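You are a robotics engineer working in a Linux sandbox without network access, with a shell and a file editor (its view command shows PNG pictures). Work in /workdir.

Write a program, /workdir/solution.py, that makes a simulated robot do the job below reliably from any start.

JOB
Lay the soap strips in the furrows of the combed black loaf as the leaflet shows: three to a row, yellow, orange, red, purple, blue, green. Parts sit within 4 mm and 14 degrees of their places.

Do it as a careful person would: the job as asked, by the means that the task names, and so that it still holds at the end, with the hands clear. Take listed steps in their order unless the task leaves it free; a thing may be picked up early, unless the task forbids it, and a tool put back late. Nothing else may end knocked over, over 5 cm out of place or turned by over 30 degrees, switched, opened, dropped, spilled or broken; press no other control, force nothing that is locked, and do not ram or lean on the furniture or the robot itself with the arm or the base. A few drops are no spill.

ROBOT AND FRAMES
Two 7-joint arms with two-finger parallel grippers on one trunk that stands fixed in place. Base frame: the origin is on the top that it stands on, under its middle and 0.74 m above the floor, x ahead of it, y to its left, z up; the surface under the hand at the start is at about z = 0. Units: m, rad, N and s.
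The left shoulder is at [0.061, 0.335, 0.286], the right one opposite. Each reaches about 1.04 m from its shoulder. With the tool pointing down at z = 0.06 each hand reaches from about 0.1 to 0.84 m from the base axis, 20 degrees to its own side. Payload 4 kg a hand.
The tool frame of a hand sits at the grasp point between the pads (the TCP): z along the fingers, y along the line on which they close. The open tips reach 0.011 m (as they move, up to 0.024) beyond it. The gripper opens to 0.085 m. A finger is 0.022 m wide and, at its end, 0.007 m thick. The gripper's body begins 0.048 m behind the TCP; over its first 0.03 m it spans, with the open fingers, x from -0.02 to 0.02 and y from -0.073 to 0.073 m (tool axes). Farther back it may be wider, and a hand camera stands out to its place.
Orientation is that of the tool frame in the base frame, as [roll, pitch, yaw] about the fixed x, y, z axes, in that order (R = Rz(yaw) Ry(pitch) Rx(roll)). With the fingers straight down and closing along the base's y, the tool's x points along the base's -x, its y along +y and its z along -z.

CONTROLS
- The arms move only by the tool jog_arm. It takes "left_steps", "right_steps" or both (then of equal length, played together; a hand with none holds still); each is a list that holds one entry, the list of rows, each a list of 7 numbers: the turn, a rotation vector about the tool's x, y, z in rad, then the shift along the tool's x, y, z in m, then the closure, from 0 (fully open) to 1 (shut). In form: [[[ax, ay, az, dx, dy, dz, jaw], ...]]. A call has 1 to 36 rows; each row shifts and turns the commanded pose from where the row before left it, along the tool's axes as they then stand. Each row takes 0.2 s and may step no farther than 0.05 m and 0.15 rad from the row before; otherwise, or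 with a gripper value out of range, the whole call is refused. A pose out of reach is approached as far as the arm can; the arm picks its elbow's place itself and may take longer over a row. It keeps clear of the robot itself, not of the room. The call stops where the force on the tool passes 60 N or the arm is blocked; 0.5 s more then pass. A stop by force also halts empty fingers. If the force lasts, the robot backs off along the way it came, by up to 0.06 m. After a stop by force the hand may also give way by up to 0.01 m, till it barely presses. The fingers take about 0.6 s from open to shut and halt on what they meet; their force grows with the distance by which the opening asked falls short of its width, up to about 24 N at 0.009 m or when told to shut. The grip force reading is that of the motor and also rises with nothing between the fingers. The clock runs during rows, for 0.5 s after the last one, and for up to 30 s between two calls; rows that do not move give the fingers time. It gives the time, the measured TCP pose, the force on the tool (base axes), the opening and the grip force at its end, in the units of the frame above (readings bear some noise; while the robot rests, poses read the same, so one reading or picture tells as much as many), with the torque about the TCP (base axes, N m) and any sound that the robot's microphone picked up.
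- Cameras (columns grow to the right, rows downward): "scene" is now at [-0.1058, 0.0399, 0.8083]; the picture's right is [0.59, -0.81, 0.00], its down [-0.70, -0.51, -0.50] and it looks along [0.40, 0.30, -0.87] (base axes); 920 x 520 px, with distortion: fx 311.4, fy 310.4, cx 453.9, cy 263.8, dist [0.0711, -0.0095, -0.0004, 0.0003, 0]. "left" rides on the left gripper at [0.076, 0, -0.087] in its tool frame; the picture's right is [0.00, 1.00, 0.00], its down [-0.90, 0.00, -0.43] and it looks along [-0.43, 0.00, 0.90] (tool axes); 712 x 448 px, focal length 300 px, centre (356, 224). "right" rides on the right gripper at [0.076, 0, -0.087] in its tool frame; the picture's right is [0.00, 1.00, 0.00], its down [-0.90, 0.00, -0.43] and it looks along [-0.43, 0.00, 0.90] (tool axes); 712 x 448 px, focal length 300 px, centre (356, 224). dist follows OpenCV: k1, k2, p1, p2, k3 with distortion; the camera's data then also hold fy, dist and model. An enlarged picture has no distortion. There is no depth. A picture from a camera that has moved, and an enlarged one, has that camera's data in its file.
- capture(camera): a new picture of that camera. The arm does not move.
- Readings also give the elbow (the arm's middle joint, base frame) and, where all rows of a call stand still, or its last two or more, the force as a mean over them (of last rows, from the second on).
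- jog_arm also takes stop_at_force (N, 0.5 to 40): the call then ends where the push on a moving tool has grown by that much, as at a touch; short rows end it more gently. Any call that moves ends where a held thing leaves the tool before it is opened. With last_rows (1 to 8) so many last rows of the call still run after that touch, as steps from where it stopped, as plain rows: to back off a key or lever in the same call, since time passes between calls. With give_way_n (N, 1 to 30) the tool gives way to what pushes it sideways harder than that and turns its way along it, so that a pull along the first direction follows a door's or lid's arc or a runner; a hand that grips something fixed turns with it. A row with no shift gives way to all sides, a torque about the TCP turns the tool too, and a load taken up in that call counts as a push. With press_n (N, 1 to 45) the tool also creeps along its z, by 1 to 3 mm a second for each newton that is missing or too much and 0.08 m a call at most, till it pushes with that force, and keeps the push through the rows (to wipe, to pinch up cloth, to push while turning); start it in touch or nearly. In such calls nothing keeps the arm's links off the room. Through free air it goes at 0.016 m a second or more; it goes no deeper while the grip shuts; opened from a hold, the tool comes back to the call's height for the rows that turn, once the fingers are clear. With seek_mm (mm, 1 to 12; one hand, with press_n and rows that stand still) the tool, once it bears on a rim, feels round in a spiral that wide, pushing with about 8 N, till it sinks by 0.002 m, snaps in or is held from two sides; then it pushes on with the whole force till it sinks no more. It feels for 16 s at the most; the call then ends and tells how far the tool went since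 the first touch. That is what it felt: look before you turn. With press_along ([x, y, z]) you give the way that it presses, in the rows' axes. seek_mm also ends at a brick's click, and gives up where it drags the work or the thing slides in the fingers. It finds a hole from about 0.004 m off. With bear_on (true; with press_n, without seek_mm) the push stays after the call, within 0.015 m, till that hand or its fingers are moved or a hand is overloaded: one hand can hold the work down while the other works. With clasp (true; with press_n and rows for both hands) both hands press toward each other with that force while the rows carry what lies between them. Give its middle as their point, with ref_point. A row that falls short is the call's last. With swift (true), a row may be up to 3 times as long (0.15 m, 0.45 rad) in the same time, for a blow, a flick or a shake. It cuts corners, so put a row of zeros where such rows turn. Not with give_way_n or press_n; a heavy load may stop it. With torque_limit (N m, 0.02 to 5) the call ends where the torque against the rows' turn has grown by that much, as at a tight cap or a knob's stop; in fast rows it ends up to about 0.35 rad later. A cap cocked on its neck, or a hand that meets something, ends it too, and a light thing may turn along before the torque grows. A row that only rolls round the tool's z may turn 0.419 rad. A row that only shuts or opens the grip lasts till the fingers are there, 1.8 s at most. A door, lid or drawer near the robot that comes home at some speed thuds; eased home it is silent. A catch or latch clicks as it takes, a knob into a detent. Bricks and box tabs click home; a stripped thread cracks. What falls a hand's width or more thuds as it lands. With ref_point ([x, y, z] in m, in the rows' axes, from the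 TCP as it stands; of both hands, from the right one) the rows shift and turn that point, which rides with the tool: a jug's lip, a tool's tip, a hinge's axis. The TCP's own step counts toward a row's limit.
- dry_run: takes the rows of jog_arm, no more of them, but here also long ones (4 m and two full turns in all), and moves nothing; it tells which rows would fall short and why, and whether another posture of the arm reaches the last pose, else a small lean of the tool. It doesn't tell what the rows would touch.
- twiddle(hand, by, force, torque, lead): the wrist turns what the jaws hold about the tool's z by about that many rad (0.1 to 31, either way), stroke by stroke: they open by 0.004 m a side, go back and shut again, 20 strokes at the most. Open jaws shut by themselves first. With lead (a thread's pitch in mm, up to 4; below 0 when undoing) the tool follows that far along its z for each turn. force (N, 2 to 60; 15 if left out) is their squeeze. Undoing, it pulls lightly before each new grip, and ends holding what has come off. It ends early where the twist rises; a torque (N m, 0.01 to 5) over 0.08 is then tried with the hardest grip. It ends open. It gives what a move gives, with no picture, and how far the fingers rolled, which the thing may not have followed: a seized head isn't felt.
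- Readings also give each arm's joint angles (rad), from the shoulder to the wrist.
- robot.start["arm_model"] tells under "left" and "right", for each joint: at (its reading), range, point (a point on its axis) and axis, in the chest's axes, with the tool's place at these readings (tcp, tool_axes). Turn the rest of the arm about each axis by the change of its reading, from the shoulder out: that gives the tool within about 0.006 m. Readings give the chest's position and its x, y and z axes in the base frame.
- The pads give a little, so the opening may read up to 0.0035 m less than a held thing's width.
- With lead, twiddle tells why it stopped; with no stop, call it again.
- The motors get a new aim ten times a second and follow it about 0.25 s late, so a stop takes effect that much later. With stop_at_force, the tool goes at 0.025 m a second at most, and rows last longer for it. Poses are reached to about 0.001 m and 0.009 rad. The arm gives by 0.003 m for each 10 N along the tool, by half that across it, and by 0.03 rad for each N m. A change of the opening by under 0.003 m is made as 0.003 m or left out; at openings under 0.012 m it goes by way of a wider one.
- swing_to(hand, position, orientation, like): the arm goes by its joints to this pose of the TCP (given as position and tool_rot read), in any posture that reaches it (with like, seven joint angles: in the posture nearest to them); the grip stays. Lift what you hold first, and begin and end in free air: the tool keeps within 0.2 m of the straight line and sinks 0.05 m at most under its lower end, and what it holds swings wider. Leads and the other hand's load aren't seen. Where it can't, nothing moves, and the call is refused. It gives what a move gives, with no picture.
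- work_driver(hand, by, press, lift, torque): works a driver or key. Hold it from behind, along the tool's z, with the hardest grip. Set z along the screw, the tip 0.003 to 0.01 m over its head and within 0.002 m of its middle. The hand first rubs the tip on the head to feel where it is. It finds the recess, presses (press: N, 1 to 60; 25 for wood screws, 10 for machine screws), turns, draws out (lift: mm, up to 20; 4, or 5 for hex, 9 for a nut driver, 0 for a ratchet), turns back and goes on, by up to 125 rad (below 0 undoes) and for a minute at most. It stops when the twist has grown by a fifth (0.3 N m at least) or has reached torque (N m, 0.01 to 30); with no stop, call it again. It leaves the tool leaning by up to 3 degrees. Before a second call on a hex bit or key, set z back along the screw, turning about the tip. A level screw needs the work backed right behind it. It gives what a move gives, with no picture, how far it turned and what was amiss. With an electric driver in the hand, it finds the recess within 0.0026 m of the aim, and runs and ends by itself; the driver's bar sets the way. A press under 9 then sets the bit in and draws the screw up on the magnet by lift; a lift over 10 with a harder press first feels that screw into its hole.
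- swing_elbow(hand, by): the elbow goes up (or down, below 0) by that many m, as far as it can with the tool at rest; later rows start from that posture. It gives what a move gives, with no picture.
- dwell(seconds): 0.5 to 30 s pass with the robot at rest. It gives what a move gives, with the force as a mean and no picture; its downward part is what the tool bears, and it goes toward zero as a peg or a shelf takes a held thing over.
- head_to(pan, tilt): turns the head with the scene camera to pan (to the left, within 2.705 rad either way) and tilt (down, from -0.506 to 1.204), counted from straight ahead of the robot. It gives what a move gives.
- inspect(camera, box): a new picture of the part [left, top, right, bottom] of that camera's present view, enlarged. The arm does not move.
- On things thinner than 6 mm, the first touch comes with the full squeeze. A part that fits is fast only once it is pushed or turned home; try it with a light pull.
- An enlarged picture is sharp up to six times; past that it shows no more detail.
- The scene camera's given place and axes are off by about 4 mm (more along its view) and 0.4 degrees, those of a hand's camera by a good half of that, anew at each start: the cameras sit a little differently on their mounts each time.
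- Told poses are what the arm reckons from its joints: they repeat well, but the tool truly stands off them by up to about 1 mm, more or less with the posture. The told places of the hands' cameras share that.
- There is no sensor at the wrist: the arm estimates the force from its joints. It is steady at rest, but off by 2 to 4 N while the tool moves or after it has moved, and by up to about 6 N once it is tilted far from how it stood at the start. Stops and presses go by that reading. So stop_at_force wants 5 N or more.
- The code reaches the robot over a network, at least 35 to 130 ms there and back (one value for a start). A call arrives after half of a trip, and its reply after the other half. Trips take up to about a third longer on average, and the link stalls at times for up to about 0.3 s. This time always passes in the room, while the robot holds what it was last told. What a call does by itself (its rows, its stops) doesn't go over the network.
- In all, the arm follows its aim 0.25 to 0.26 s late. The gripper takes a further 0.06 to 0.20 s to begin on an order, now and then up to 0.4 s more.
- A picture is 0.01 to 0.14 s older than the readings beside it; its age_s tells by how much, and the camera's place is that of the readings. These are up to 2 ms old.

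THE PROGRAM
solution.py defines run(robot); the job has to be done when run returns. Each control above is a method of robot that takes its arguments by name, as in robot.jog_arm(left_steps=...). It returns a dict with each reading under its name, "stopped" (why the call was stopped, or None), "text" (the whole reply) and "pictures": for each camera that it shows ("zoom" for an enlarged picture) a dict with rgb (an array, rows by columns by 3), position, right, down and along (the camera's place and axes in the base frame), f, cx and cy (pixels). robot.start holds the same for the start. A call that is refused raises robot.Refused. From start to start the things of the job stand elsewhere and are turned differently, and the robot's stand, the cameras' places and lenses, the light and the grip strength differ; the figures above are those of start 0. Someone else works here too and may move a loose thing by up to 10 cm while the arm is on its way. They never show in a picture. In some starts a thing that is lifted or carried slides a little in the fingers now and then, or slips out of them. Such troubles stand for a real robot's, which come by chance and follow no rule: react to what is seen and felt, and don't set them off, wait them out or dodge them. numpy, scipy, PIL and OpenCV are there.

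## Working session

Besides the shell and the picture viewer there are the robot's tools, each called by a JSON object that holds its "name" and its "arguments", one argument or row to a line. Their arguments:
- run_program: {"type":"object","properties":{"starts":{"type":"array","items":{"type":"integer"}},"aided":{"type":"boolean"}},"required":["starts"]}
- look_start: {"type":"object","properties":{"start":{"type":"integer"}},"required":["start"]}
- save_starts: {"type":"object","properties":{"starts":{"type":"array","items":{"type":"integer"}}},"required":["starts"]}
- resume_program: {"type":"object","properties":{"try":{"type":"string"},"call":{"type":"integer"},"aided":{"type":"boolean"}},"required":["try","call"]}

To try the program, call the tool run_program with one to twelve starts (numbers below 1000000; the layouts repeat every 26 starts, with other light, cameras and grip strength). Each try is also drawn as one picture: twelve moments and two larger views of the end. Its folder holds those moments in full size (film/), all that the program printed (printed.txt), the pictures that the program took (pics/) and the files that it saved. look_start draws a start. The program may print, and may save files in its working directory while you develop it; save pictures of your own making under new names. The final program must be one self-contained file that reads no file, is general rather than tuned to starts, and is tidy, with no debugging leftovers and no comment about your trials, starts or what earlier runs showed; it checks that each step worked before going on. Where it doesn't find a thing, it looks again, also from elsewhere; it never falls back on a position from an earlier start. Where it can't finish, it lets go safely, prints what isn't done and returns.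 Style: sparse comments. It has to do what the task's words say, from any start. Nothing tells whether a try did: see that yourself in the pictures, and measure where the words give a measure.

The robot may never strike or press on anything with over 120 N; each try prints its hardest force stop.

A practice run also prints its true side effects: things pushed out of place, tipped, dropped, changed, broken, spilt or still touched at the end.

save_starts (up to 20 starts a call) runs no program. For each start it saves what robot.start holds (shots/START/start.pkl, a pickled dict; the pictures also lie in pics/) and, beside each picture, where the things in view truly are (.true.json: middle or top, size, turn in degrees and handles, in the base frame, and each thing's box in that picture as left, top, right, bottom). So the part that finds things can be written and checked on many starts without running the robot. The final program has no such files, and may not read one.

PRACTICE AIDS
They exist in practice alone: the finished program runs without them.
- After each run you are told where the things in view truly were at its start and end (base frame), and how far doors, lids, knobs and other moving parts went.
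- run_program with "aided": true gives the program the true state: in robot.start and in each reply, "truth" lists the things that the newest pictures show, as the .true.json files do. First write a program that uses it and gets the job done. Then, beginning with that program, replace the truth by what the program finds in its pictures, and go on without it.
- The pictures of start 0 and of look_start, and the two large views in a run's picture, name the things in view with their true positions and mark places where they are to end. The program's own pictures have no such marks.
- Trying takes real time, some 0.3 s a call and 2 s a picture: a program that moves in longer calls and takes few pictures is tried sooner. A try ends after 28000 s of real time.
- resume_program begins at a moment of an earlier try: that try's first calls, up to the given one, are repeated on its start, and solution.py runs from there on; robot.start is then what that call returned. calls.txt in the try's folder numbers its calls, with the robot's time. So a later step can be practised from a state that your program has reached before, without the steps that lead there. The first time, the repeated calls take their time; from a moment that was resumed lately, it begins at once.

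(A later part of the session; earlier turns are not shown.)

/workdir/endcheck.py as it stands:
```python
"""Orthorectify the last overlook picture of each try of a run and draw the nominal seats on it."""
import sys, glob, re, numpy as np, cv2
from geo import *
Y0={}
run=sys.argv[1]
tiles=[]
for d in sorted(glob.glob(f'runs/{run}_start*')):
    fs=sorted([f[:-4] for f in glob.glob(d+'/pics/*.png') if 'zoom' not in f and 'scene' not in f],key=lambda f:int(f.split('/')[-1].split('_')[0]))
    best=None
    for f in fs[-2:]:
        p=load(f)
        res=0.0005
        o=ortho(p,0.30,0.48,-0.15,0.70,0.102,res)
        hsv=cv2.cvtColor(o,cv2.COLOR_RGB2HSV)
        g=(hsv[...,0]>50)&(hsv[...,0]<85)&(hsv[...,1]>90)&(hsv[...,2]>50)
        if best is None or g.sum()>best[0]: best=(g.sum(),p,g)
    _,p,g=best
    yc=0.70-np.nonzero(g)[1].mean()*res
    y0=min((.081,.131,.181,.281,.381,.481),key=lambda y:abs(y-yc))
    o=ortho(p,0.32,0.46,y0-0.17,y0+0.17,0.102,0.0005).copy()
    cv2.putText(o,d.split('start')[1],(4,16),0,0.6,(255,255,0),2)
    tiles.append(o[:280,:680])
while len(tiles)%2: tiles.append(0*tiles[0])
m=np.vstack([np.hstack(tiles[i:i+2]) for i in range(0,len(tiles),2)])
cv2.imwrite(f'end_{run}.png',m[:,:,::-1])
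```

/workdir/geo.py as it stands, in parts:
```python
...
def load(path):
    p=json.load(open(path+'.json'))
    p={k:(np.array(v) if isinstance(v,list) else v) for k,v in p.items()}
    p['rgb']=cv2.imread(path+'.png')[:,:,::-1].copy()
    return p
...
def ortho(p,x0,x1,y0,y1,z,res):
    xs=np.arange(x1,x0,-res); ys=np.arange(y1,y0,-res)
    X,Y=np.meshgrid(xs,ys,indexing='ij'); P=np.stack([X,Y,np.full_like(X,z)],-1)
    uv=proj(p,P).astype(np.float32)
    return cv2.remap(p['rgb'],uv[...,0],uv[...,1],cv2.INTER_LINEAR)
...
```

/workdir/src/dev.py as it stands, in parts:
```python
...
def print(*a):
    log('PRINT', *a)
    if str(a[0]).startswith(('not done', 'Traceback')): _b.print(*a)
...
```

View /workdir/end_045.png

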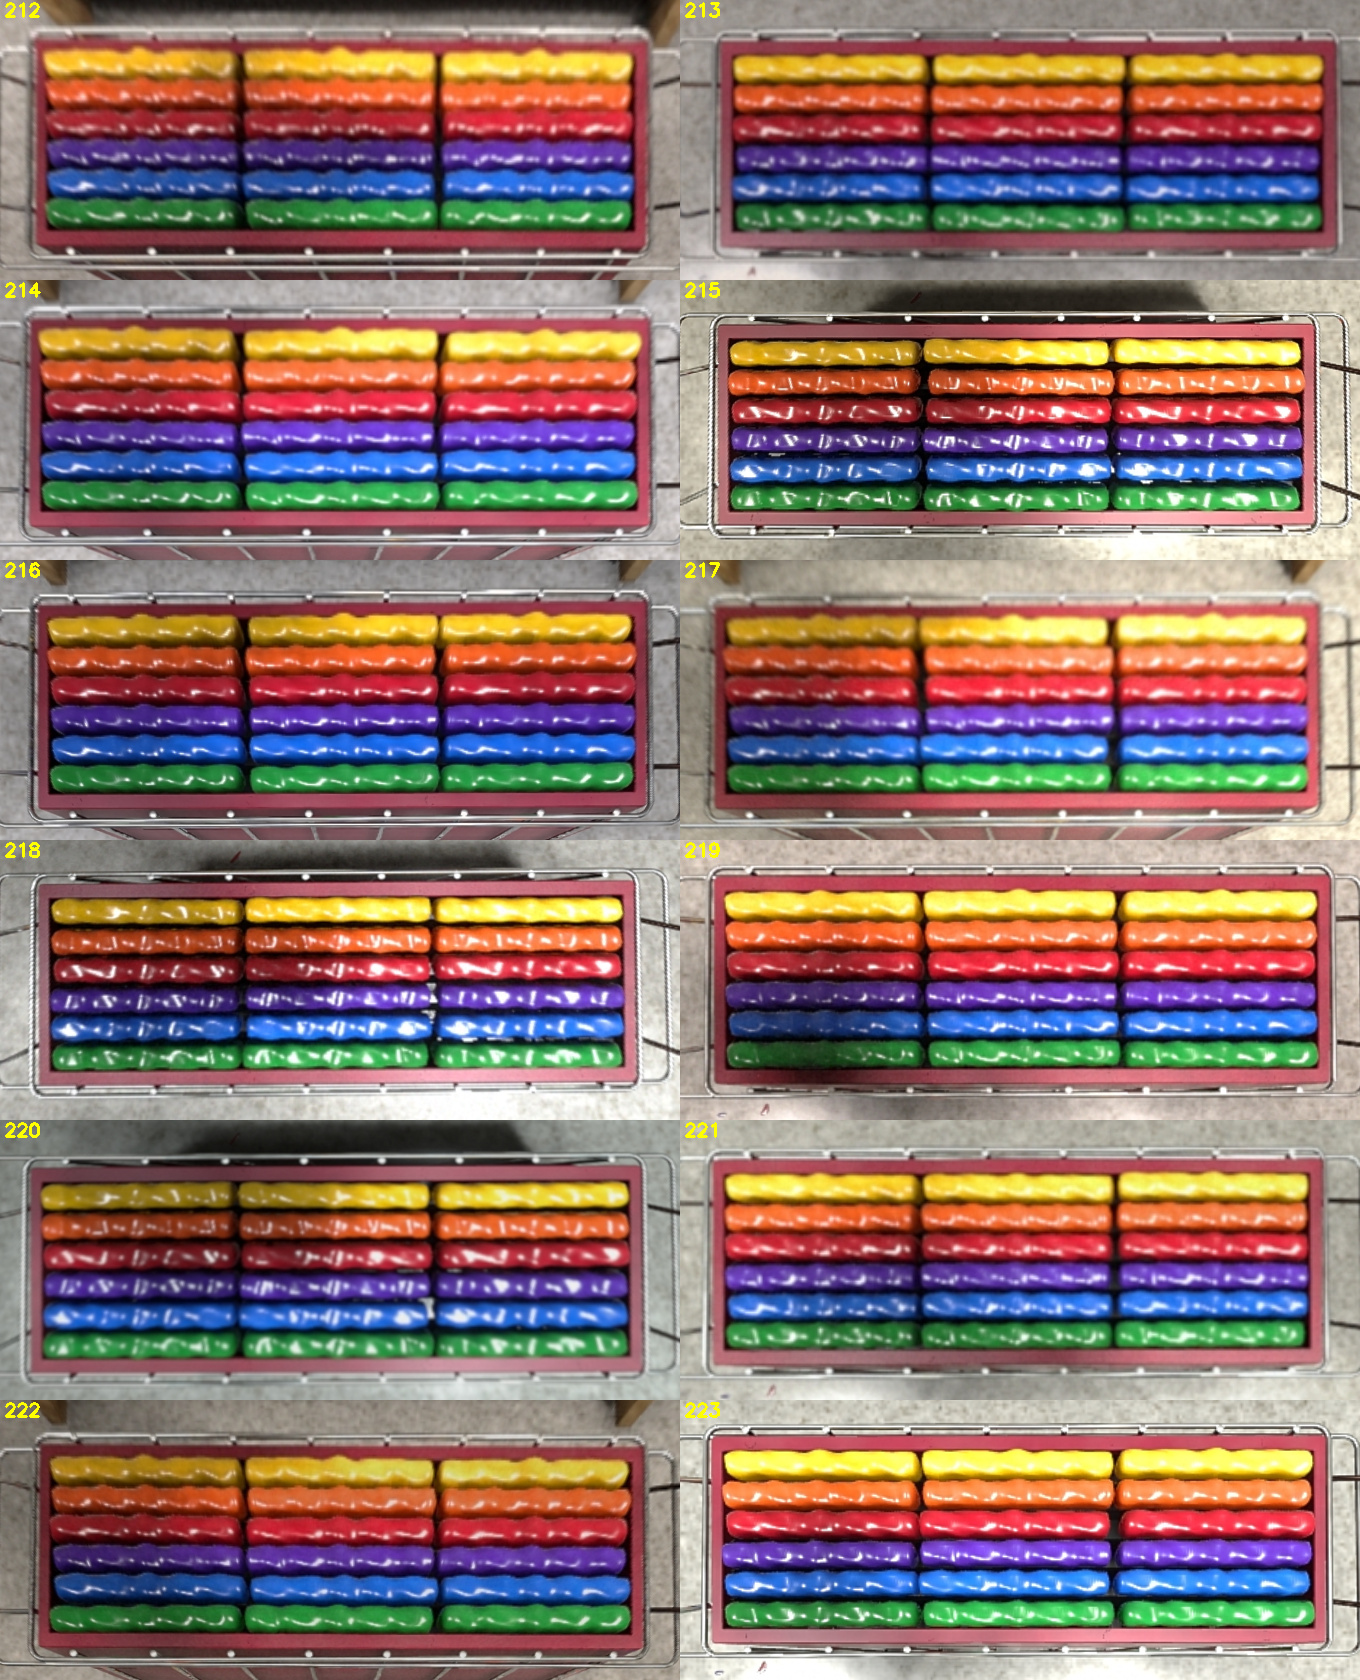

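{"name": "run_program", "arguments": {
  "starts": [224,225,242,268,294,320,234,237,240,243,248,255]
}}

```text
start 224: the program ran to its end; ended at 994 s after 737 calls; force stops 0; side effects: none; picture: runs/046_start224/film.png
truly, at the start (base frame, m): yellow soap strip middle [0.254, 0.209, 0.007], turned 4.0 degrees; yellow soap strip middle [0.24, 0.68, 0.007], turned -11.0 degrees; yellow soap strip middle [0.397, 0.605, 0.007], turned 1.0 degrees; orange soap strip middle [0.259, 0.561, 0.007], turned -22.0 degrees; orange soap strip middle [0.373, 0.163, 0.007], turned 163.0 degrees; orange soap strip middle [0.088, 0.153, 0.007], turned -121.0 degrees; red soap strip middle [0.263, 0.158, 0.007], turned -14.0 degrees; red soap strip middle [0.279, 0.467, 0.007], turned -129.0 degrees; red soap strip middle [0.15, 0.276, 0.007], turned -78.0 degrees; purple soap strip middle [0.484, 0.652, 0.007], turned -74.0 degrees; purple soap strip middle [0.361, 0.682, 0.007], turned -10.0 degrees; purple soap strip middle [0.261, 0.318, 0.007], turned -36.0 degrees; blue soap strip middle [0.253, 0.635, 0.007], turned -173.0 degrees; blue soap strip middle [0.499, 0.056, 0.007], turned 18.0 degrees; blue soap strip middle [0.358, 0.084, 0.007], turned 149.0 degrees; green soap strip middle [0.232, 0.096, 0.007], turned 153.0 degrees
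truly, at the end (base frame, m): yellow soap strip middle [0.426, 0.382, 0.099], turned 90.0 degrees; yellow soap strip middle [0.426, 0.283, 0.099], turned -90.0 degrees; yellow soap strip middle [0.426, 0.478, 0.099], turned -89.0 degrees; orange soap strip middle [0.411, 0.282, 0.099], turned -90.0 degrees; orange soap strip middle [0.411, 0.48, 0.099], turned -90.0 degrees; orange soap strip middle [0.411, 0.382, 0.099], turned -90.0 degrees; red soap strip middle [0.396, 0.282, 0.099], turned 90.0 degrees; red soap strip middle [0.396, 0.479, 0.099], turned 90.0 degrees; red soap strip middle [0.396, 0.381, 0.099], turned 90.0 degrees; purple soap strip middle [0.382, 0.381, 0.099], turned -90.0 degrees; purple soap strip middle [0.381, 0.282, 0.099], turned -90.0 degrees; purple soap strip middle [0.381, 0.48, 0.099], turned 90.0 degrees; blue soap strip middle [0.367, 0.479, 0.099], turned 90.0 degrees; blue soap strip middle [0.366, 0.382, 0.099], turned 90.0 degrees; blue soap strip middle [0.367, 0.285, 0.099], turned 90.0 degrees; green soap strip middle [0.352, 0.285, 0.099], turned -90.0 degrees
setback: left arm stopped in row 6 (left hand): the held thing left the tool; the commanded pose is now the measured one
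setback: left arm stopped in row 15 (left hand): the held thing left the tool; the commanded pose is now the measured one

start 225: the program ran to its end; ended at 801 s after 624 calls; force stops 0; side effects: none; picture: runs/046_start225/film.png
truly, at the start (base frame, m): yellow soap strip middle [0.218, 0.046, 0.007], turned 16.0 degrees; yellow soap strip middle [0.274, 0.368, 0.007], turned -179.0 degrees; yellow soap strip middle [0.157, 0.227, 0.007], turned 69.0 degrees; orange soap strip middle [0.257, 0.23, 0.007], turned -3.0 degrees; orange soap strip middle [0.139, 0.04, 0.007], turned 83.0 degrees; orange soap strip middle [0.243, -0.199, 0.007], turned -91.0 degrees; red soap strip middle [0.552, -0.229, 0.007], turned -84.0 degrees; red soap strip middle [0.118, 0.115, 0.007], turned -177.0 degrees; red soap strip middle [0.105, -0.111, 0.007], turned 72.0 degrees; purple soap strip middle [0.388, 0.312, 0.007], turned 171.0 degrees; purple soap strip middle [0.391, 0.387, 0.007], turned 153.0 degrees; purple soap strip middle [0.259, -0.022, 0.007], turned 9.0 degrees; blue soap strip middle [0.251, 0.161, 0.007], turned 22.0 degrees; blue soap strip middle [0.255, -0.099, 0.007], turned 14.0 degrees; blue soap strip middle [0.423, -0.213, 0.007], turned -44.0 degrees; green soap strip middle [0.175, -0.212, 0.007], turned -124.0 degrees
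truly, at the end (base frame, m): yellow soap strip middle [0.426, -0.017, 0.099], turned 91.0 degrees; yellow soap strip middle [0.426, 0.178, 0.099], turned 90.0 degrees; yellow soap strip middle [0.426, 0.08, 0.099], turned 90.0 degrees; orange soap strip middle [0.412, -0.017, 0.099], turned 90.0 degrees; orange soap strip middle [0.411, 0.081, 0.099], turned 90.0 degrees; orange soap strip middle [0.412, 0.179, 0.099], turned -90.0 degrees; red soap strip middle [0.396, 0.082, 0.099], turned -90.0 degrees; red soap strip middle [0.397, 0.178, 0.099], turned 90.0 degrees; red soap strip middle [0.397, -0.016, 0.099], turned 90.0 degrees; purple soap strip middle [0.382, 0.179, 0.099], turned 90.0 degrees; purple soap strip middle [0.381, 0.081, 0.099], turned 90.0 degrees; purple soap strip middle [0.382, -0.017, 0.099], turned -90.0 degrees; blue soap strip middle [0.366, 0.178, 0.099], turned -90.0 degrees; blue soap strip middle [0.367, -0.017, 0.099], turned 90.0 degrees; blue soap strip middle [0.367, 0.081, 0.099], turned -90.0 degrees; green soap strip middle [0.352, 0.179, 0.099], turned -90.0 degrees

start 242: the program ran to its end; ended at 1028 s after 663 calls; force stops 0; side effects: none; picture: runs/046_start242/film.png
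truly, at the start (base frame, m): yellow soap strip middle [0.088, -0.159, 0.007], turned 77.0 degrees; yellow soap strip middle [0.304, 0.32, 0.007], turned -18.0 degrees; yellow soap strip middle [0.361, 0.379, 0.007], turned -13.0 degrees; orange soap strip middle [0.15, 0.019, 0.007], turned 69.0 degrees; orange soap strip middle [0.22, -0.078, 0.007], turned -3.0 degrees; orange soap strip middle [0.48, -0.148, 0.007], turned -79.0 degrees; red soap strip middle [0.149, -0.265, 0.007], turned -166.0 degrees; red soap strip middle [0.24, 0.142, 0.007], turned 1.0 degrees; red soap strip middle [0.26, 0.014, 0.007], turned -11.0 degrees; purple soap strip middle [0.092, 0.165, 0.007], turned 129.0 degrees; purple soap strip middle [0.177, 0.388, 0.007], turned 13.0 degrees; purple soap strip middle [0.239, 0.075, 0.007], turned 13.0 degrees; blue soap strip middle [0.222, 0.209, 0.007], turned 12.0 degrees; blue soap strip middle [0.209, -0.139, 0.007], turned 19.0 degrees; blue soap strip middle [0.391, -0.254, 0.007], turned 1.0 degrees; green soap strip middle [0.409, -0.167, 0.007], turned -70.0 degrees
truly, at the end (base frame, m): yellow soap strip middle [0.426, -0.017, 0.099], turned 90.0 degrees; yellow soap strip middle [0.426, 0.179, 0.099], turned 90.0 degrees; yellow soap strip middle [0.426, 0.082, 0.099], turned -89.0 degrees; orange soap strip middle [0.411, 0.081, 0.099], turned 90.0 degrees; orange soap strip middle [0.411, -0.017, 0.099], turned -89.0 degrees; orange soap strip middle [0.411, 0.179, 0.099], turned -90.0 degrees; red soap strip middle [0.396, 0.178, 0.099], turned -90.0 degrees; red soap strip middle [0.397, -0.016, 0.099], turned 90.0 degrees; red soap strip middle [0.396, 0.081, 0.099], turned 90.0 degrees; purple soap strip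 middle [0.381, 0.081, 0.099], turned 90.0 degrees; purple soap strip middle [0.382, 0.178, 0.099], turned 90.0 degrees; purple soap strip middle [0.381, -0.016, 0.099], turned -90.0 degrees; blue soap strip middle [0.367, -0.015, 0.099], turned -90.0 degrees; blue soap strip middle [0.366, 0.18, 0.099], turned 90.0 degrees; blue soap strip middle [0.367, 0.081, 0.099], turned 90.0 degrees; green soap strip middle [0.352, -0.018, 0.099], turned -90.0 degrees
setback: a purple strip lies out of reach

start 268: the program ran to its end; ended at 980 s after 667 calls; force stops 0; side effects: none; picture: runs/046_start268/film.png
truly, at the start (base frame, m): yellow soap strip middle [0.088, -0.159, 0.007], turned 77.0 degrees; yellow soap strip middle [0.304, 0.32, 0.007], turned -18.0 degrees; yellow soap strip middle [0.361, 0.379, 0.007], turned -13.0 degrees; orange soap strip middle [0.15, 0.019, 0.007], turned 69.0 degrees; orange soap strip middle [0.22, -0.078, 0.007], turned -3.0 degrees; orange soap strip middle [0.48, -0.148, 0.007], turned -79.0 degrees; red soap strip middle [0.149, -0.265, 0.007], turned -166.0 degrees; red soap strip middle [0.24, 0.142, 0.007], turned 1.0 degrees; red soap strip middle [0.26, 0.014, 0.007], turned -11.0 degrees; purple soap strip middle [0.092, 0.165, 0.007], turned 129.0 degrees; purple soap strip middle [0.177, 0.388, 0.007], turned 13.0 degrees; purple soap strip middle [0.239, 0.075, 0.007], turned 13.0 degrees; blue soap strip middle [0.222, 0.209, 0.007], turned 12.0 degrees; blue soap strip middle [0.209, -0.139, 0.007], turned 19.0 degrees; blue soap strip middle [0.391, -0.254, 0.007], turned 1.0 degrees; green soap strip middle [0.409, -0.167, 0.007], turned -70.0 degrees
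truly, at the end (base frame, m): yellow soap strip middle [0.426, -0.017, 0.099], turned 89.0 degrees; yellow soap strip middle [0.426, 0.179, 0.099], turned 91.0 degrees; yellow soap strip middle [0.427, 0.08, 0.099], turned -89.0 degrees; orange soap strip middle [0.411, 0.082, 0.099], turned 90.0 degrees; orange soap strip middle [0.411, -0.017, 0.099], turned -91.0 degrees; orange soap strip middle [0.411, 0.179, 0.099], turned -90.0 degrees; red soap strip middle [0.397, 0.177, 0.099], turned -90.0 degrees; red soap strip middle [0.396, -0.017, 0.099], turned -90.0 degrees; red soap strip middle [0.396, 0.08, 0.099], turned -90.0 degrees; purple soap strip middle [0.381, -0.018, 0.099], turned 90.0 degrees; purple soap strip middle [0.381, 0.082, 0.099], turned -90.0 degrees; purple soap strip middle [0.382, 0.179, 0.099], turned 91.0 degrees; blue soap strip middle [0.366, -0.017, 0.099], turned -90.0 degrees; blue soap strip middle [0.366, 0.179, 0.099], turned 90.0 degrees; blue soap strip middle [0.366, 0.082, 0.099], turned 90.0 degrees; green soap strip middle [0.352, -0.016, 0.099], turned -90.0 degrees
setback: right arm stopped in row 5 (right hand): the held thing left the tool; the commanded pose is now the measured one
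setback: left arm stopped in row 12 (left hand): the held thing left the tool; the commanded pose is now the measured one
setback: right arm stopped in row 5 (right hand): the held thing left the tool; the commanded pose is now the measured one

start 294: the program ran to its end; ended at 898 s after 603 calls; force stops 0; side effects: none; picture: runs/046_start294/film.png
truly, at the start (base frame, m): yellow soap strip middle [0.088, -0.159, 0.007], turned 77.0 degrees; yellow soap strip middle [0.304, 0.32, 0.007], turned -18.0 degrees; yellow soap strip middle [0.361, 0.379, 0.007], turned -13.0 degrees; orange soap strip middle [0.15, 0.019, 0.007], turned 69.0 degrees; orange soap strip middle [0.22, -0.078, 0.007], turned -3.0 degrees; orange soap strip middle [0.48, -0.148, 0.007], turned -79.0 degrees; red soap strip middle [0.149, -0.265, 0.007], turned -166.0 degrees; red soap strip middle [0.24, 0.142, 0.007], turned 1.0 degrees; red soap strip middle [0.26, 0.014, 0.007], turned -11.0 degrees; purple soap strip middle [0.092, 0.165, 0.007], turned 129.0 degrees; purple soap strip middle [0.177, 0.388, 0.007], turned 13.0 degrees; purple soap strip middle [0.239, 0.075, 0.007], turned 13.0 degrees; blue soap strip middle [0.222, 0.209, 0.007], turned 12.0 degrees; blue soap strip middle [0.209, -0.139, 0.007], turned 19.0 degrees; blue soap strip middle [0.391, -0.254, 0.007], turned 1.0 degrees; green soap strip middle [0.409, -0.167, 0.007], turned -70.0 degrees
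truly, at the end (base frame, m): yellow soap strip middle [0.427, -0.017, 0.099], turned 90.0 degrees; yellow soap strip middle [0.427, 0.082, 0.099], turned -90.0 degrees; yellow soap strip middle [0.427, 0.18, 0.099], turned -90.0 degrees; orange soap strip middle [0.412, 0.082, 0.099], turned 90.0 degrees; orange soap strip middle [0.412, -0.016, 0.099], turned 90.0 degrees; orange soap strip middle [0.412, 0.18, 0.099], turned -90.0 degrees; red soap strip middle [0.397, 0.181, 0.099], turned -90.0 degrees; red soap strip middle [0.396, -0.017, 0.099], turned 90.0 degrees; red soap strip middle [0.397, 0.081, 0.099], turned 90.0 degrees; purple soap strip middle [0.381, -0.017, 0.099], turned 90.0 degrees; purple soap strip middle [0.382, 0.179, 0.099], turned 90.0 degrees; purple soap strip middle [0.381, 0.08, 0.099], turned 90.0 degrees; blue soap strip middle [0.367, -0.017, 0.099], turned -90.0 degrees; blue soap strip middle [0.367, 0.18, 0.099], turned 90.0 degrees; blue soap strip middle [0.367, 0.08, 0.099], turned 90.0 degrees; green soap strip middle [0.352, -0.019, 0.099], turned -90.0 degrees
setback: the fingers found no red strip between them
setback: right arm stopped in row 5 (right hand): the held thing left the tool; the commanded pose is now the measured one

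start 320: the program ran to its end; ended at 877 s after 633 calls; force stops 0; side effects: none; picture: runs/046_start320/film.png
truly, at the start (base frame, m): yellow soap strip middle [0.088, -0.159, 0.007], turned 77.0 degrees; yellow soap strip middle [0.304, 0.32, 0.007], turned -18.0 degrees; yellow soap strip middle [0.361, 0.379, 0.007], turned -13.0 degrees; orange soap strip middle [0.15, 0.019, 0.007], turned 69.0 degrees; orange soap strip middle [0.22, -0.078, 0.007], turned -3.0 degrees; orange soap strip middle [0.48, -0.148, 0.007], turned -79.0 degrees; red soap strip middle [0.149, -0.265, 0.007], turned -166.0 degrees; red soap strip middle [0.24, 0.142, 0.007], turned 1.0 degrees; red soap strip middle [0.26, 0.014, 0.007], turned -11.0 degrees; purple soap strip middle [0.092, 0.165, 0.007], turned 129.0 degrees; purple soap strip middle [0.177, 0.388, 0.007], turned 13.0 degrees; purple soap strip middle [0.239, 0.075, 0.007], turned 13.0 degrees; blue soap strip middle [0.222, 0.209, 0.007], turned 12.0 degrees; blue soap strip middle [0.209, -0.139, 0.007], turned 19.0 degrees; blue soap strip middle [0.391, -0.254, 0.007], turned 1.0 degrees; green soap strip middle [0.409, -0.167, 0.007], turned -70.0 degrees
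truly, at the end (base frame, m): yellow soap strip middle [0.426, -0.015, 0.099], turned 89.0 degrees; yellow soap strip middle [0.426, 0.18, 0.099], turned 91.0 degrees; yellow soap strip middle [0.426, 0.081, 0.099], turned -89.0 degrees; orange soap strip middle [0.412, 0.18, 0.099], turned 90.0 degrees; orange soap strip middle [0.411, 0.081, 0.099], turned 91.0 degrees; orange soap strip middle [0.411, -0.018, 0.099], turned -90.0 degrees; red soap strip middle [0.397, 0.18, 0.099], turned 90.0 degrees; red soap strip middle [0.396, -0.017, 0.099], turned -90.0 degrees; red soap strip middle [0.396, 0.08, 0.099], turned -90.0 degrees; purple soap strip middle [0.381, 0.081, 0.099], turned 90.0 degrees; purple soap strip middle [0.381, 0.178, 0.099], turned 90.0 degrees; purple soap strip middle [0.382, -0.015, 0.099], turned 90.0 degrees; blue soap strip middle [0.366, -0.016, 0.099], turned -90.0 degrees; blue soap strip middle [0.367, 0.178, 0.099], turned 90.0 degrees; blue soap strip middle [0.367, 0.08, 0.099], turned 91.0 degrees; green soap strip middle [0.352, 0.179, 0.099], turned -90.0 degrees
setback: right arm stopped in row 4 (right hand): the held thing left the tool; the commanded pose is now the measured one
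setback: right arm stopped in row 5 (right hand): the held thing left the tool; the commanded pose is now the measured one
setback: right arm stopped in row 5 (right hand): the held thing left the tool; the commanded pose is now the measured one
setback: left arm stopped in row 12 (left hand): the held thing left the tool; the commanded pose is now the measured one
setback: left arm stopped in row 8 (left hand): the held thing left the tool; the commanded pose is now the measured one

start 234: the program ran to its end; ended at 774 s after 618 calls; force stops 0; side effects: none; picture: runs/046_start234/film.png
truly, at the start (base frame, m): yellow soap strip middle [0.269, 0.418, 0.007], turned -41.0 degrees; yellow soap strip middle [0.281, 0.745, 0.007], turned 127.0 degrees; yellow soap strip middle [0.118, 0.621, 0.007], turned -65.0 degrees; orange soap strip middle [0.391, 0.706, 0.007], turned -23.0 degrees; orange soap strip middle [0.244, 0.329, 0.007], turned 19.0 degrees; orange soap strip middle [0.153, 0.162, 0.007], turned 151.0 degrees; red soap strip middle [0.239, 0.245, 0.007], turned 19.0 degrees; red soap strip middle [0.23, 0.536, 0.007], turned 4.0 degrees; red soap strip middle [0.49, 0.425, 0.007], turned -67.0 degrees; purple soap strip middle [0.054, 0.66, 0.007], turned -81.0 degrees; purple soap strip middle [0.443, 0.789, 0.007], turned 0.0 degrees; purple soap strip middle [0.124, 0.494, 0.007], turned 114.0 degrees; blue soap strip middle [0.265, 0.581, 0.007], turned 0.0 degrees; blue soap strip middle [0.166, 0.263, 0.007], turned -85.0 degrees; blue soap strip middle [0.38, 0.231, 0.007], turned 105.0 degrees; green soap strip middle [0.281, 0.148, 0.007], turned 7.0 degrees
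truly, at the end (base frame, m): yellow soap strip middle [0.426, 0.579, 0.099], turned -90.0 degrees; yellow soap strip middle [0.427, 0.383, 0.099], turned 90.0 degrees; yellow soap strip middle [0.427, 0.48, 0.099], turned -90.0 degrees; orange soap strip middle [0.411, 0.579, 0.099], turned -90.0 degrees; orange soap strip middle [0.411, 0.481, 0.099], turned 90.0 degrees; orange soap strip middle [0.411, 0.382, 0.099], turned 90.0 degrees; red soap strip middle [0.397, 0.482, 0.099], turned 90.0 degrees; red soap strip middle [0.396, 0.383, 0.099], turned -90.0 degrees; red soap strip middle [0.396, 0.579, 0.099], turned -90.0 degrees; purple soap strip middle [0.382, 0.481, 0.099], turned 90.0 degrees; purple soap strip middle [0.381, 0.384, 0.099], turned -90.0 degrees; purple soap strip middle [0.382, 0.58, 0.099], turned -90.0 degrees; blue soap strip middle [0.367, 0.384, 0.099], turned -90.0 degrees; blue soap strip middle [0.367, 0.58, 0.099], turned 90.0 degrees; blue soap strip middle [0.366, 0.48, 0.099], turned 90.0 degrees; green soap strip middle [0.352, 0.48, 0.099], turned 90.0 degrees
setback: left arm stopped in row 8 (left hand): the force on the tool changed by as much as was asked; the commanded pose now lies on the row's line, as far along as the tool got
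setback: right arm stopped in row 3 (right hand): the held thing left the tool; the commanded pose is now the measured one
setback: left arm stopped in row 5 (left hand): the held thing left the tool; the commanded pose is now the measured one

start 237: the program ran to its end; ended at 797 s after 569 calls; force stops 0; side effects: none; picture: runs/046_start237/film.png
truly, at the start (base frame, m): yellow soap strip middle [0.256, 0.248, 0.007], turned 1.0 degrees; yellow soap strip middle [0.396, 0.542, 0.007], turned -160.0 degrees; orange soap strip middle [0.256, 0.432, 0.007], turned -11.0 degrees; orange soap strip middle [0.136, 0.159, 0.007], turned 117.0 degrees; orange soap strip middle [0.338, 0.002, 0.007], turned -170.0 degrees; red soap strip middle [0.138, 0.039, 0.007], turned -162.0 degrees; red soap strip middle [0.26, 0.371, 0.007], turned -21.0 degrees; red soap strip middle [0.259, 0.116, 0.007], turned 18.0 degrees; purple soap strip middle [0.507, 0.398, 0.007], turned -90.0 degrees; purple soap strip middle [0.235, 0.193, 0.007], turned -15.0 degrees; blue soap strip middle [0.137, 0.303, 0.007], turned -104.0 degrees; blue soap strip middle [0.18, -0.054, 0.007], turned 113.0 degrees; blue soap strip middle [0.474, -0.011, 0.007], turned 91.0 degrees; green soap strip middle [0.326, 0.06, 0.007], turned 163.0 degrees; green soap strip middle [0.276, 0.51, 0.007], turned 18.0 degrees; green soap strip middle [0.247, 0.303, 0.007], turned 0.0 degrees
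truly, at the end (base frame, m): yellow soap strip middle [0.426, 0.379, 0.099], turned 91.0 degrees; yellow soap strip middle [0.426, 0.28, 0.099], turned 90.0 degrees; yellow soap strip middle [0.426, 0.183, 0.099], turned 90.0 degrees; orange soap strip middle [0.411, 0.28, 0.099], turned -90.0 degrees; orange soap strip middle [0.411, 0.379, 0.099], turned 91.0 degrees; orange soap strip middle [0.411, 0.183, 0.099], turned -90.0 degrees; red soap strip middle [0.396, 0.281, 0.099], turned -90.0 degrees; red soap strip middle [0.396, 0.379, 0.099], turned 90.0 degrees; red soap strip middle [0.396, 0.184, 0.099], turned 91.0 degrees; purple soap strip middle [0.381, 0.379, 0.099], turned -90.0 degrees; purple soap strip middle [0.382, 0.184, 0.099], turned -90.0 degrees; purple soap strip middle [0.382, 0.282, 0.099], turned 90.0 degrees; blue soap strip middle [0.367, 0.379, 0.099], turned -90.0 degrees; blue soap strip middle [0.367, 0.28, 0.099], turned -90.0 degrees; blue soap strip middle [0.366, 0.183, 0.099], turned 90.0 degrees; green soap strip middle [0.352, 0.378, 0.099], turned -90.0 degrees

start 240: the program ran to its end; ended at 738 s after 532 calls; force stops 0; side effects: none; picture: runs/046_start240/film.png
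truly, at the start (base frame, m): yellow soap strip middle [0.253, 0.028, 0.007], turned -2.0 degrees; yellow soap strip middle [0.103, 0.207, 0.007], turned -84.0 degrees; yellow soap strip middle [0.369, 0.328, 0.007], turned 136.0 degrees; orange soap strip middle [0.264, 0.189, 0.007], turned -15.0 degrees; orange soap strip middle [0.268, -0.077, 0.007], turned 24.0 degrees; orange soap strip middle [0.375, -0.163, 0.007], turned 171.0 degrees; red soap strip middle [0.125, -0.082, 0.007], turned 24.0 degrees; red soap strip middle [0.254, 0.089, 0.007], turned 15.0 degrees; red soap strip middle [0.501, 0.005, 0.007], turned -86.0 degrees; purple soap strip middle [0.262, 0.336, 0.007], turned 46.0 degrees; purple soap strip middle [0.473, 0.359, 0.007], turned -151.0 degrees; purple soap strip middle [0.253, -0.013, 0.007], turned 9.0 degrees; blue soap strip middle [0.261, 0.234, 0.007], turned -4.0 degrees; blue soap strip middle [0.321, -0.246, 0.007], turned 22.0 degrees; blue soap strip middle [0.531, -0.238, 0.007], turned 121.0 degrees; green soap strip middle [0.179, -0.168, 0.007], turned 144.0 degrees
truly, at the end (base frame, m): yellow soap strip middle [0.426, -0.016, 0.099], turned -90.0 degrees; yellow soap strip middle [0.426, 0.18, 0.099], turned 90.0 degrees; yellow soap strip middle [0.426, 0.082, 0.099], turned -90.0 degrees; orange soap strip middle [0.411, -0.017, 0.099], turned -90.0 degrees; orange soap strip middle [0.411, 0.082, 0.099], turned 90.0 degrees; orange soap strip middle [0.411, 0.179, 0.099], turned -90.0 degrees; red soap strip middle [0.396, 0.081, 0.099], turned -90.0 degrees; red soap strip middle [0.396, -0.018, 0.099], turned -90.0 degrees; red soap strip middle [0.396, 0.179, 0.099], turned 90.0 degrees; purple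 soap strip middle [0.382, 0.178, 0.099], turned 91.0 degrees; purple soap strip middle [0.382, 0.081, 0.099], turned 90.0 degrees; purple soap strip middle [0.382, -0.016, 0.099], turned 90.0 degrees; blue soap strip middle [0.366, 0.081, 0.099], turned -90.0 degrees; blue soap strip middle [0.367, 0.18, 0.099], turned 90.0 degrees; blue soap strip middle [0.367, -0.017, 0.099], turned 90.0 degrees; green soap strip middle [0.352, -0.016, 0.099], turned -89.0 degrees

start 243: the program ran to its end; ended at 814 s after 641 calls; force stops 0; side effects: none; picture: runs/046_start243/film.png
truly, at the start (base frame, m): yellow soap strip middle [0.256, 0.458, 0.007], turned -5.0 degrees; yellow soap strip middle [0.216, 0.682, 0.007], turned 1.0 degrees; yellow soap strip middle [0.45, 0.712, 0.007], turned 12.0 degrees; orange soap strip middle [0.09, 0.574, 0.007], turned -161.0 degrees; orange soap strip middle [0.516, 0.215, 0.007], turned -16.0 degrees; orange soap strip middle [0.494, 0.474, 0.007], turned 100.0 degrees; red soap strip middle [0.388, 0.247, 0.007], turned 166.0 degrees; red soap strip middle [0.125, 0.419, 0.007], turned 76.0 degrees; red soap strip middle [0.168, 0.372, 0.007], turned 89.0 degrees; purple soap strip middle [0.205, 0.633, 0.007], turned -163.0 degrees; purple soap strip middle [0.313, 0.731, 0.007], turned 7.0 degrees; purple soap strip middle [0.249, 0.416, 0.007], turned 1.0 degrees; blue soap strip middle [0.242, 0.576, 0.007], turned 12.0 degrees; blue soap strip middle [0.244, 0.352, 0.007], turned 138.0 degrees; blue soap strip middle [0.324, 0.171, 0.007], turned -124.0 degrees; green soap strip middle [0.179, 0.201, 0.007], turned -151.0 degrees
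truly, at the end (base frame, m): yellow soap strip middle [0.426, 0.58, 0.099], turned -90.0 degrees; yellow soap strip middle [0.426, 0.482, 0.099], turned -89.0 degrees; yellow soap strip middle [0.426, 0.384, 0.099], turned -89.0 degrees; orange soap strip middle [0.411, 0.383, 0.099], turned 90.0 degrees; orange soap strip middle [0.411, 0.483, 0.099], turned 90.0 degrees; orange soap strip middle [0.411, 0.579, 0.099], turned 90.0 degrees; red soap strip middle [0.397, 0.481, 0.099], turned -90.0 degrees; red soap strip middle [0.396, 0.58, 0.099], turned -90.0 degrees; red soap strip middle [0.396, 0.383, 0.099], turned 90.0 degrees; purple soap strip middle [0.381, 0.481, 0.099], turned 90.0 degrees; purple soap strip middle [0.381, 0.382, 0.099], turned 90.0 degrees; purple soap strip middle [0.382, 0.579, 0.099], turned -90.0 degrees; blue soap strip middle [0.367, 0.383, 0.099], turned -90.0 degrees; blue soap strip middle [0.367, 0.579, 0.099], turned 89.0 degrees; blue soap strip middle [0.367, 0.482, 0.099], turned -90.0 degrees; green soap strip middle [0.352, 0.578, 0.099], turned -89.0 degrees

start 248: the program ran to its end; ended at 953 s after 608 calls; force stops 0; side effects: none; picture: runs/046_start248/film.png
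truly, at the start (base frame, m): yellow soap strip middle [0.269, 0.147, 0.007], turned -157.0 degrees; yellow soap strip middle [0.242, 0.38, 0.007], turned 1.0 degrees; yellow soap strip middle [0.476, 0.334, 0.007], turned -85.0 degrees; orange soap strip middle [0.247, 0.211, 0.007], turned -5.0 degrees; orange soap strip middle [0.261, -0.047, 0.007], turned -176.0 degrees; orange soap strip middle [0.192, -0.275, 0.007], turned 71.0 degrees; red soap strip middle [0.463, -0.188, 0.007], turned -97.0 degrees; red soap strip middle [0.487, 0.121, 0.007], turned 77.0 degrees; red soap strip middle [0.22, -0.133, 0.007], turned -112.0 degrees; purple soap strip middle [0.23, 0.343, 0.007], turned -178.0 degrees; purple soap strip middle [0.389, 0.366, 0.007], turned -16.0 degrees; purple soap strip middle [0.243, 0.069, 0.007], turned 26.0 degrees; blue soap strip middle [0.128, 0.003, 0.007], turned 80.0 degrees; blue soap strip middle [0.362, -0.143, 0.007], turned -9.0 degrees; blue soap strip middle [0.384, -0.221, 0.007], turned 158.0 degrees; green soap strip middle [0.249, -0.202, 0.007], turned 0.0 degrees
truly, at the end (base frame, m): yellow soap strip middle [0.426, 0.08, 0.099], turned -90.0 degrees; yellow soap strip middle [0.426, 0.178, 0.099], turned -90.0 degrees; yellow soap strip middle [0.426, -0.016, 0.099], turned -90.0 degrees; orange soap strip middle [0.411, -0.017, 0.099], turned -90.0 degrees; orange soap strip middle [0.411, 0.081, 0.099], turned 90.0 degrees; orange soap strip middle [0.412, 0.18, 0.099], turned 90.0 degrees; red soap strip middle [0.396, 0.083, 0.099], turned -90.0 degrees; red soap strip middle [0.397, 0.178, 0.099], turned 90.0 degrees; red soap strip middle [0.397, -0.015, 0.099], turned -90.0 degrees; purple soap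 strip middle [0.382, 0.082, 0.099], turned 90.0 degrees; purple soap strip middle [0.381, 0.178, 0.099], turned -90.0 degrees; purple soap strip middle [0.382, -0.016, 0.099], turned -90.0 degrees; blue soap strip middle [0.367, 0.082, 0.099], turned 90.0 degrees; blue soap strip middle [0.367, 0.179, 0.099], turned 90.0 degrees; blue soap strip middle [0.367, -0.016, 0.099], turned 90.0 degrees; green soap strip middle [0.352, -0.017, 0.099], turned -90.0 degrees
setback: a yellow strip lies out of reach

start 255: the program ran to its end; ended at 801 s after 617 calls; force stops 0; side effects: none; picture: runs/046_start255/film.png
truly, at the start (base frame, m): yellow soap strip middle [0.231, 0.454, 0.007], turned -6.0 degrees; yellow soap strip middle [0.061, 0.677, 0.007], turned 32.0 degrees; yellow soap strip middle [0.457, 0.724, 0.007], turned -6.0 degrees; orange soap strip middle [0.228, 0.632, 0.007], turned 13.0 degrees; orange soap strip middle [0.233, 0.332, 0.007], turned 4.0 degrees; orange soap strip middle [0.383, 0.233, 0.007], turned -178.0 degrees; red soap strip middle [0.489, 0.185, 0.007], turned 142.0 degrees; red soap strip middle [0.149, 0.538, 0.007], turned -173.0 degrees; red soap strip middle [0.222, 0.368, 0.007], turned 0.0 degrees; purple soap strip middle [0.481, 0.535, 0.007], turned 92.0 degrees; purple soap strip middle [0.287, 0.746, 0.007], turned -47.0 degrees; purple soap strip middle [0.119, 0.477, 0.007], turned 33.0 degrees; blue soap strip middle [0.262, 0.592, 0.007], turned 2.0 degrees; blue soap strip middle [0.198, 0.28, 0.007], turned -2.0 degrees; blue soap strip middle [0.291, 0.194, 0.007], turned -97.0 degrees; green soap strip middle [0.195, 0.115, 0.007], turned -136.0 degrees
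truly, at the end (base frame, m): yellow soap strip middle [0.426, 0.579, 0.099], turned -90.0 degrees; yellow soap strip middle [0.427, 0.48, 0.099], turned -90.0 degrees; yellow soap strip middle [0.426, 0.382, 0.099], turned -89.0 degrees; orange soap strip middle [0.411, 0.382, 0.099], turned -90.0 degrees; orange soap strip middle [0.411, 0.578, 0.099], turned 90.0 degrees; orange soap strip middle [0.411, 0.48, 0.099], turned -90.0 degrees; red soap strip middle [0.396, 0.384, 0.099], turned 91.0 degrees; red soap strip middle [0.397, 0.482, 0.099], turned 90.0 degrees; red soap strip middle [0.396, 0.579, 0.099], turned 90.0 degrees; purple soap strip middle [0.382, 0.576, 0.099], turned 90.0 degrees; purple soap strip middle [0.381, 0.382, 0.099], turned -90.0 degrees; purple soap strip middle [0.382, 0.48, 0.099], turned 90.0 degrees; blue soap strip middle [0.367, 0.382, 0.099], turned -90.0 degrees; blue soap strip middle [0.366, 0.577, 0.099], turned -90.0 degrees; blue soap strip middle [0.367, 0.479, 0.099], turned -90.0 degrees; green soap strip middle [0.352, 0.578, 0.099], turned -90.0 degrees
setback: left arm stopped in row 5 (left hand): the held thing left the tool; the commanded pose is now the measured one
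setback: right arm stopped in row 3 (right hand): the held thing left the tool; the commanded pose is now the measured one
setback: left arm stopped in row 5 (left hand): the held thing left the tool; the commanded pose is now the measured one
```

```bash
cd /workdir; python endcheck.py 046; md5sum solution.py final_v1.py runs/046_start255/solution.py
echo "slips: $(cat runs/04[456]_*/printed.txt | grep -c 'left the tool\|slipped') in $(grep -l 'left the tool\|slipped' runs/04[456]_*/printed.txt | wc -l) tries"
echo "empty grips: $(cat runs/04[456]_*/printed.txt | grep -c 'found no')"; echo "touch stops: $(cat runs/04[456]_*/printed.txt | grep -c 'force on the tool')"; echo "out of reach: $(cat runs/04[456]_*/printed.txt | grep -c 'out of reach')"; echo "not done: $(cat runs/04[456]_*/printed.txt | grep -c 'not done')"; echo "all lines: $(cat runs/04[456]_*/printed.txt | grep -c .)"
cat > greens.py <<'E'
"""Green strips against the rows beside them (whose true places are reported), in the last overlook picture."""
import glob, numpy as np, cv2
from geo import *
H={'purple':(119,145),'blue':(97,119),'green':(50,85)}
res=0.00025; worst=[]
for d in sorted(glob.glob('runs/04[456]_start*')):
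    fs=sorted([f[:-4] for f in glob.glob(d+'/pics/*.png') if 'zoom' not in f and 'scene' not in f],key=lambda f:int(f.split('/')[-1].split('_')[0]))
    out=[]
    for f in fs[-2:]:
        p=load(f); o=ortho(p,0.33,0.44,-0.10,0.66,0.102,res); hsv=cv2.cvtColor(o,cv2.COLOR_RGB2HSV)
        c={}
        for k,(a,b) in H.items():
            m=((hsv[...,0]>a)&(hsv[...,0]<b)&(hsv[...,1]>80)&(hsv[...,2]>25)).astype(np.uint8)
            m=cv2.morphologyEx(m,cv2.MORPH_OPEN,np.ones((9,9),np.uint8))
            n,l,st,_=cv2.connectedComponentsWithStats(cv2.morphologyEx(m,cv2.MORPH_CLOSE,np.ones((9,41),np.uint8)))
            i=1+st[1:,4].argmax(); x0,y0,w,h,_=st[i]
            band=o[y0+h//4:y0+3*h//4].astype(float); ch=cv2.GaussianBlur((band.max(2)-band.min(2)),(0,0),2)
            prof=np.percentile(band.max(2),50,axis=0); prof=cv2.GaussianBlur(prof[None],(0,0),2)[0]
            gaps=[x0+int(t*w)-24+prof[x0+int(t*w)-24:x0+int(t*w)+24].argmin() for t in (1/3,2/3)]
            e=[x0,*gaps,x0+w]
            L=0.095/res
            mids=[e[0]+L/2,(e[1]+e[2])/2,e[3]-L/2]
            rows=[]
            for mid in mids:
                r=[np.flatnonzero((l[:,int(mid+s)-30:int(mid+s)+30]==i).mean(1)>0.5).mean() for s in (-130,130)]
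                rows.append(r)
            c[k]=(np.array(mids)*res,np.array(rows)*res,w*res)
        if min(v[2] for v in c.values())<0.28: continue
        along=c['green'][0]-(c['blue'][0]+c['purple'][0])/2
        across=c['green'][1].mean(1)-c['blue'][1].mean(1)-0.0143
        yaw=np.degrees((np.diff(c['green'][1])-np.diff(c['blue'][1]))[:,0]/0.065)
        out.append((along*1e3,across*1e3,yaw))
    a=np.mean(out,0); worst.append(abs(a).max(1))
    print(d[-3:],len(out),'along',a[0].round(1),'across',a[1].round(1),'yaw',a[2].round(1))
print(np.max(worst,0))
E
python greens.py
```

```text
72ecde381aff9304418e056756910213  solution.py
72ecde381aff9304418e056756910213  final_v1.py
72ecde381aff9304418e056756910213  runs/046_start255/solution.py
slips: 46 in 17 tries
empty grips: 8
touch stops: 2
out of reach: 3
not done: 0
all lines: 59
200 2 along [ 0.9 -0.4 -0.7] across [ 0.  -0.2 -0.2] yaw [ 0.8 -0.4 -0.2]
201 2 along [-0.1 -2.1 -0.5] across [-0.5  0.2 -0.4] yaw [-0.4  0.  -0.1]
202 2 along [-0.6 -0.3  0.4] across [-0.5 -0.3 -0.6] yaw [ 0.4 -0.2  0.2]
203 2 along [ 0.3 -0.3 -0.5] across [-0.1 -0.2 -0.1] yaw [-0.1 -0.1 -0.2]
204 2 along [ 0.8  0.2 -0.3] across [-0.1  0.1  0.1] yaw [-0.1  0.1 -0.1]
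205 2 along [ 0.9  0.5 -0.5] across [ 0.1  0.4 -0.2] yaw [ 0.   0.3 -0.1]
206 2 along [0.4 0.6 0.1] across [-0.1 -0.2 -0. ] yaw [0.1 0.3 0.3]
207 2 along [ 0.9  0.2 -0.3] across [ 0.  -0.2  0.7] yaw [-0.3 -0.2 -0.3]
208 2 along [-0.4  0.3  0.8] across [ 0.   0.  -0.1] yaw [ 0.4 -0.1 -0.2]
209 2 along [-0.6 -0.7 -1. ] across [0.9 0.1 0.4] yaw [0.6 0.1 0.4]
210 2 along [ 0.9 -0.3 -0.7] across [-0.2 -0.5 -0.4] yaw [ 0.1  0.1 -0.2]
211 2 along [0.2 1.1 0.3] across [-0.7 -0.7 -0.5] yaw [-0.2 -0.1 -0.2]
212 2 along [-0.2  0.6 -0.6] across [0.2 0.1 0.2] yaw [ 0.2  0.1 -0.2]
213 2 along [0.6 1.2 0.6] across [ 0.1  0.6 -0.3] yaw [0.4 0.4 0.1]
214 2 along [0.4 1.3 0.6] across [0.2 0.1 0.3] yaw [-0.1  0.  -0.1]
215 2 along [ 0.3 -0.5 -1.2] across [-0.7 -0.2 -0.4] yaw [0.3 0.  0. ]
216 2 along [-0.3  0.  -0.8] across [-0.   0.3 -0. ] yaw [ 0.1 -0.6 -0.3]
217 2 along [-0.1 -0.6 -0.7] across [-0.4 -0.3 -0.4] yaw [ 0.3 -0.2 -0.1]
218 2 along [ 0.9 -1.5 -0.6] across [-0.4 -0.8 -0.5] yaw [ 0.2 -0.3 -0.1]
219 2 along [0.3 1.  0.2] across [ 0.3 -0.1  0.1] yaw [-0.1 -0.2  0.2]
220 2 along [ 0.2  1.3 -0.2] across [-0.1 -0.4 -0.1] yaw [ 0.   0.2 -0.4]
221 2 along [ 0.2 -0.7 -1.2] across [-0.3  0.1 -0. ] yaw [ 0.2 -0.1 -0.2]
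222 2 along [-1.4 -0.8  0.5] across [ 0.4 -0.3 -0.1] yaw [-0.3  0.2 -0.1]
223 2 along [0.9 2.  0.9] across [0.3 0.2 0.4] yaw [ 0.4 -0.3  0. ]
224 2 along [ 1.1 -1.5 -1. ] across [-0.2 -0.5 -0.5] yaw [ 0.4 -0.1  0.2]
225 2 along [-0.4  0.4  1.4] across [-0.5 -0.1 -0.1] yaw [ 0.1  0.1 -0.1]
234 2 along [ 1.6  0.4 -0.6] across [ 1.1 -0.1 -0. ] yaw [-0.2 -0.1 -0.4]
237 2 along [1.  1.1 0.3] across [-0.4  0.  -0.2] yaw [ 0.   0.4 -0.3]
240 2 along [ 0.   0.4 -0.5] across [ 0.2 -0.3  0.4] yaw [ 0.3 -0.2 -0.4]
242 2 along [-0.1  0.4  1.2] across [-0.4 -0.  -0.4] yaw [-0.1 -0.2  0.1]
243 2 along [ 0.3  0.4 -0.1] across [ 0.2 -0.  -0.1] yaw [-0.7  0.2 -0.1]
248 2 along [1.1 2.3 0.3] across [1.1 0.4 0.6] yaw [0.1 0.  0. ]
255 2 along [-1.4 -0.1  0. ] across [0.  0.  0.5] yaw [-0.1  0.3 -0.1]
268 2 along [ 0.6  0.1 -1.1] across [ 0.  -0.1 -0.2] yaw [ 0.4 -0.   0. ]
294 2 along [0.5 0.1 1. ] across [ 0.3  0.1 -0.1] yaw [-0.1  0.1 -0.2]
320 2 along [-0.2 -0.3  1.6] across [0.3 0.4 0. ] yaw [ 0.  -0.1  0. ]
[2.28125    1.1375     0.82638144]
```

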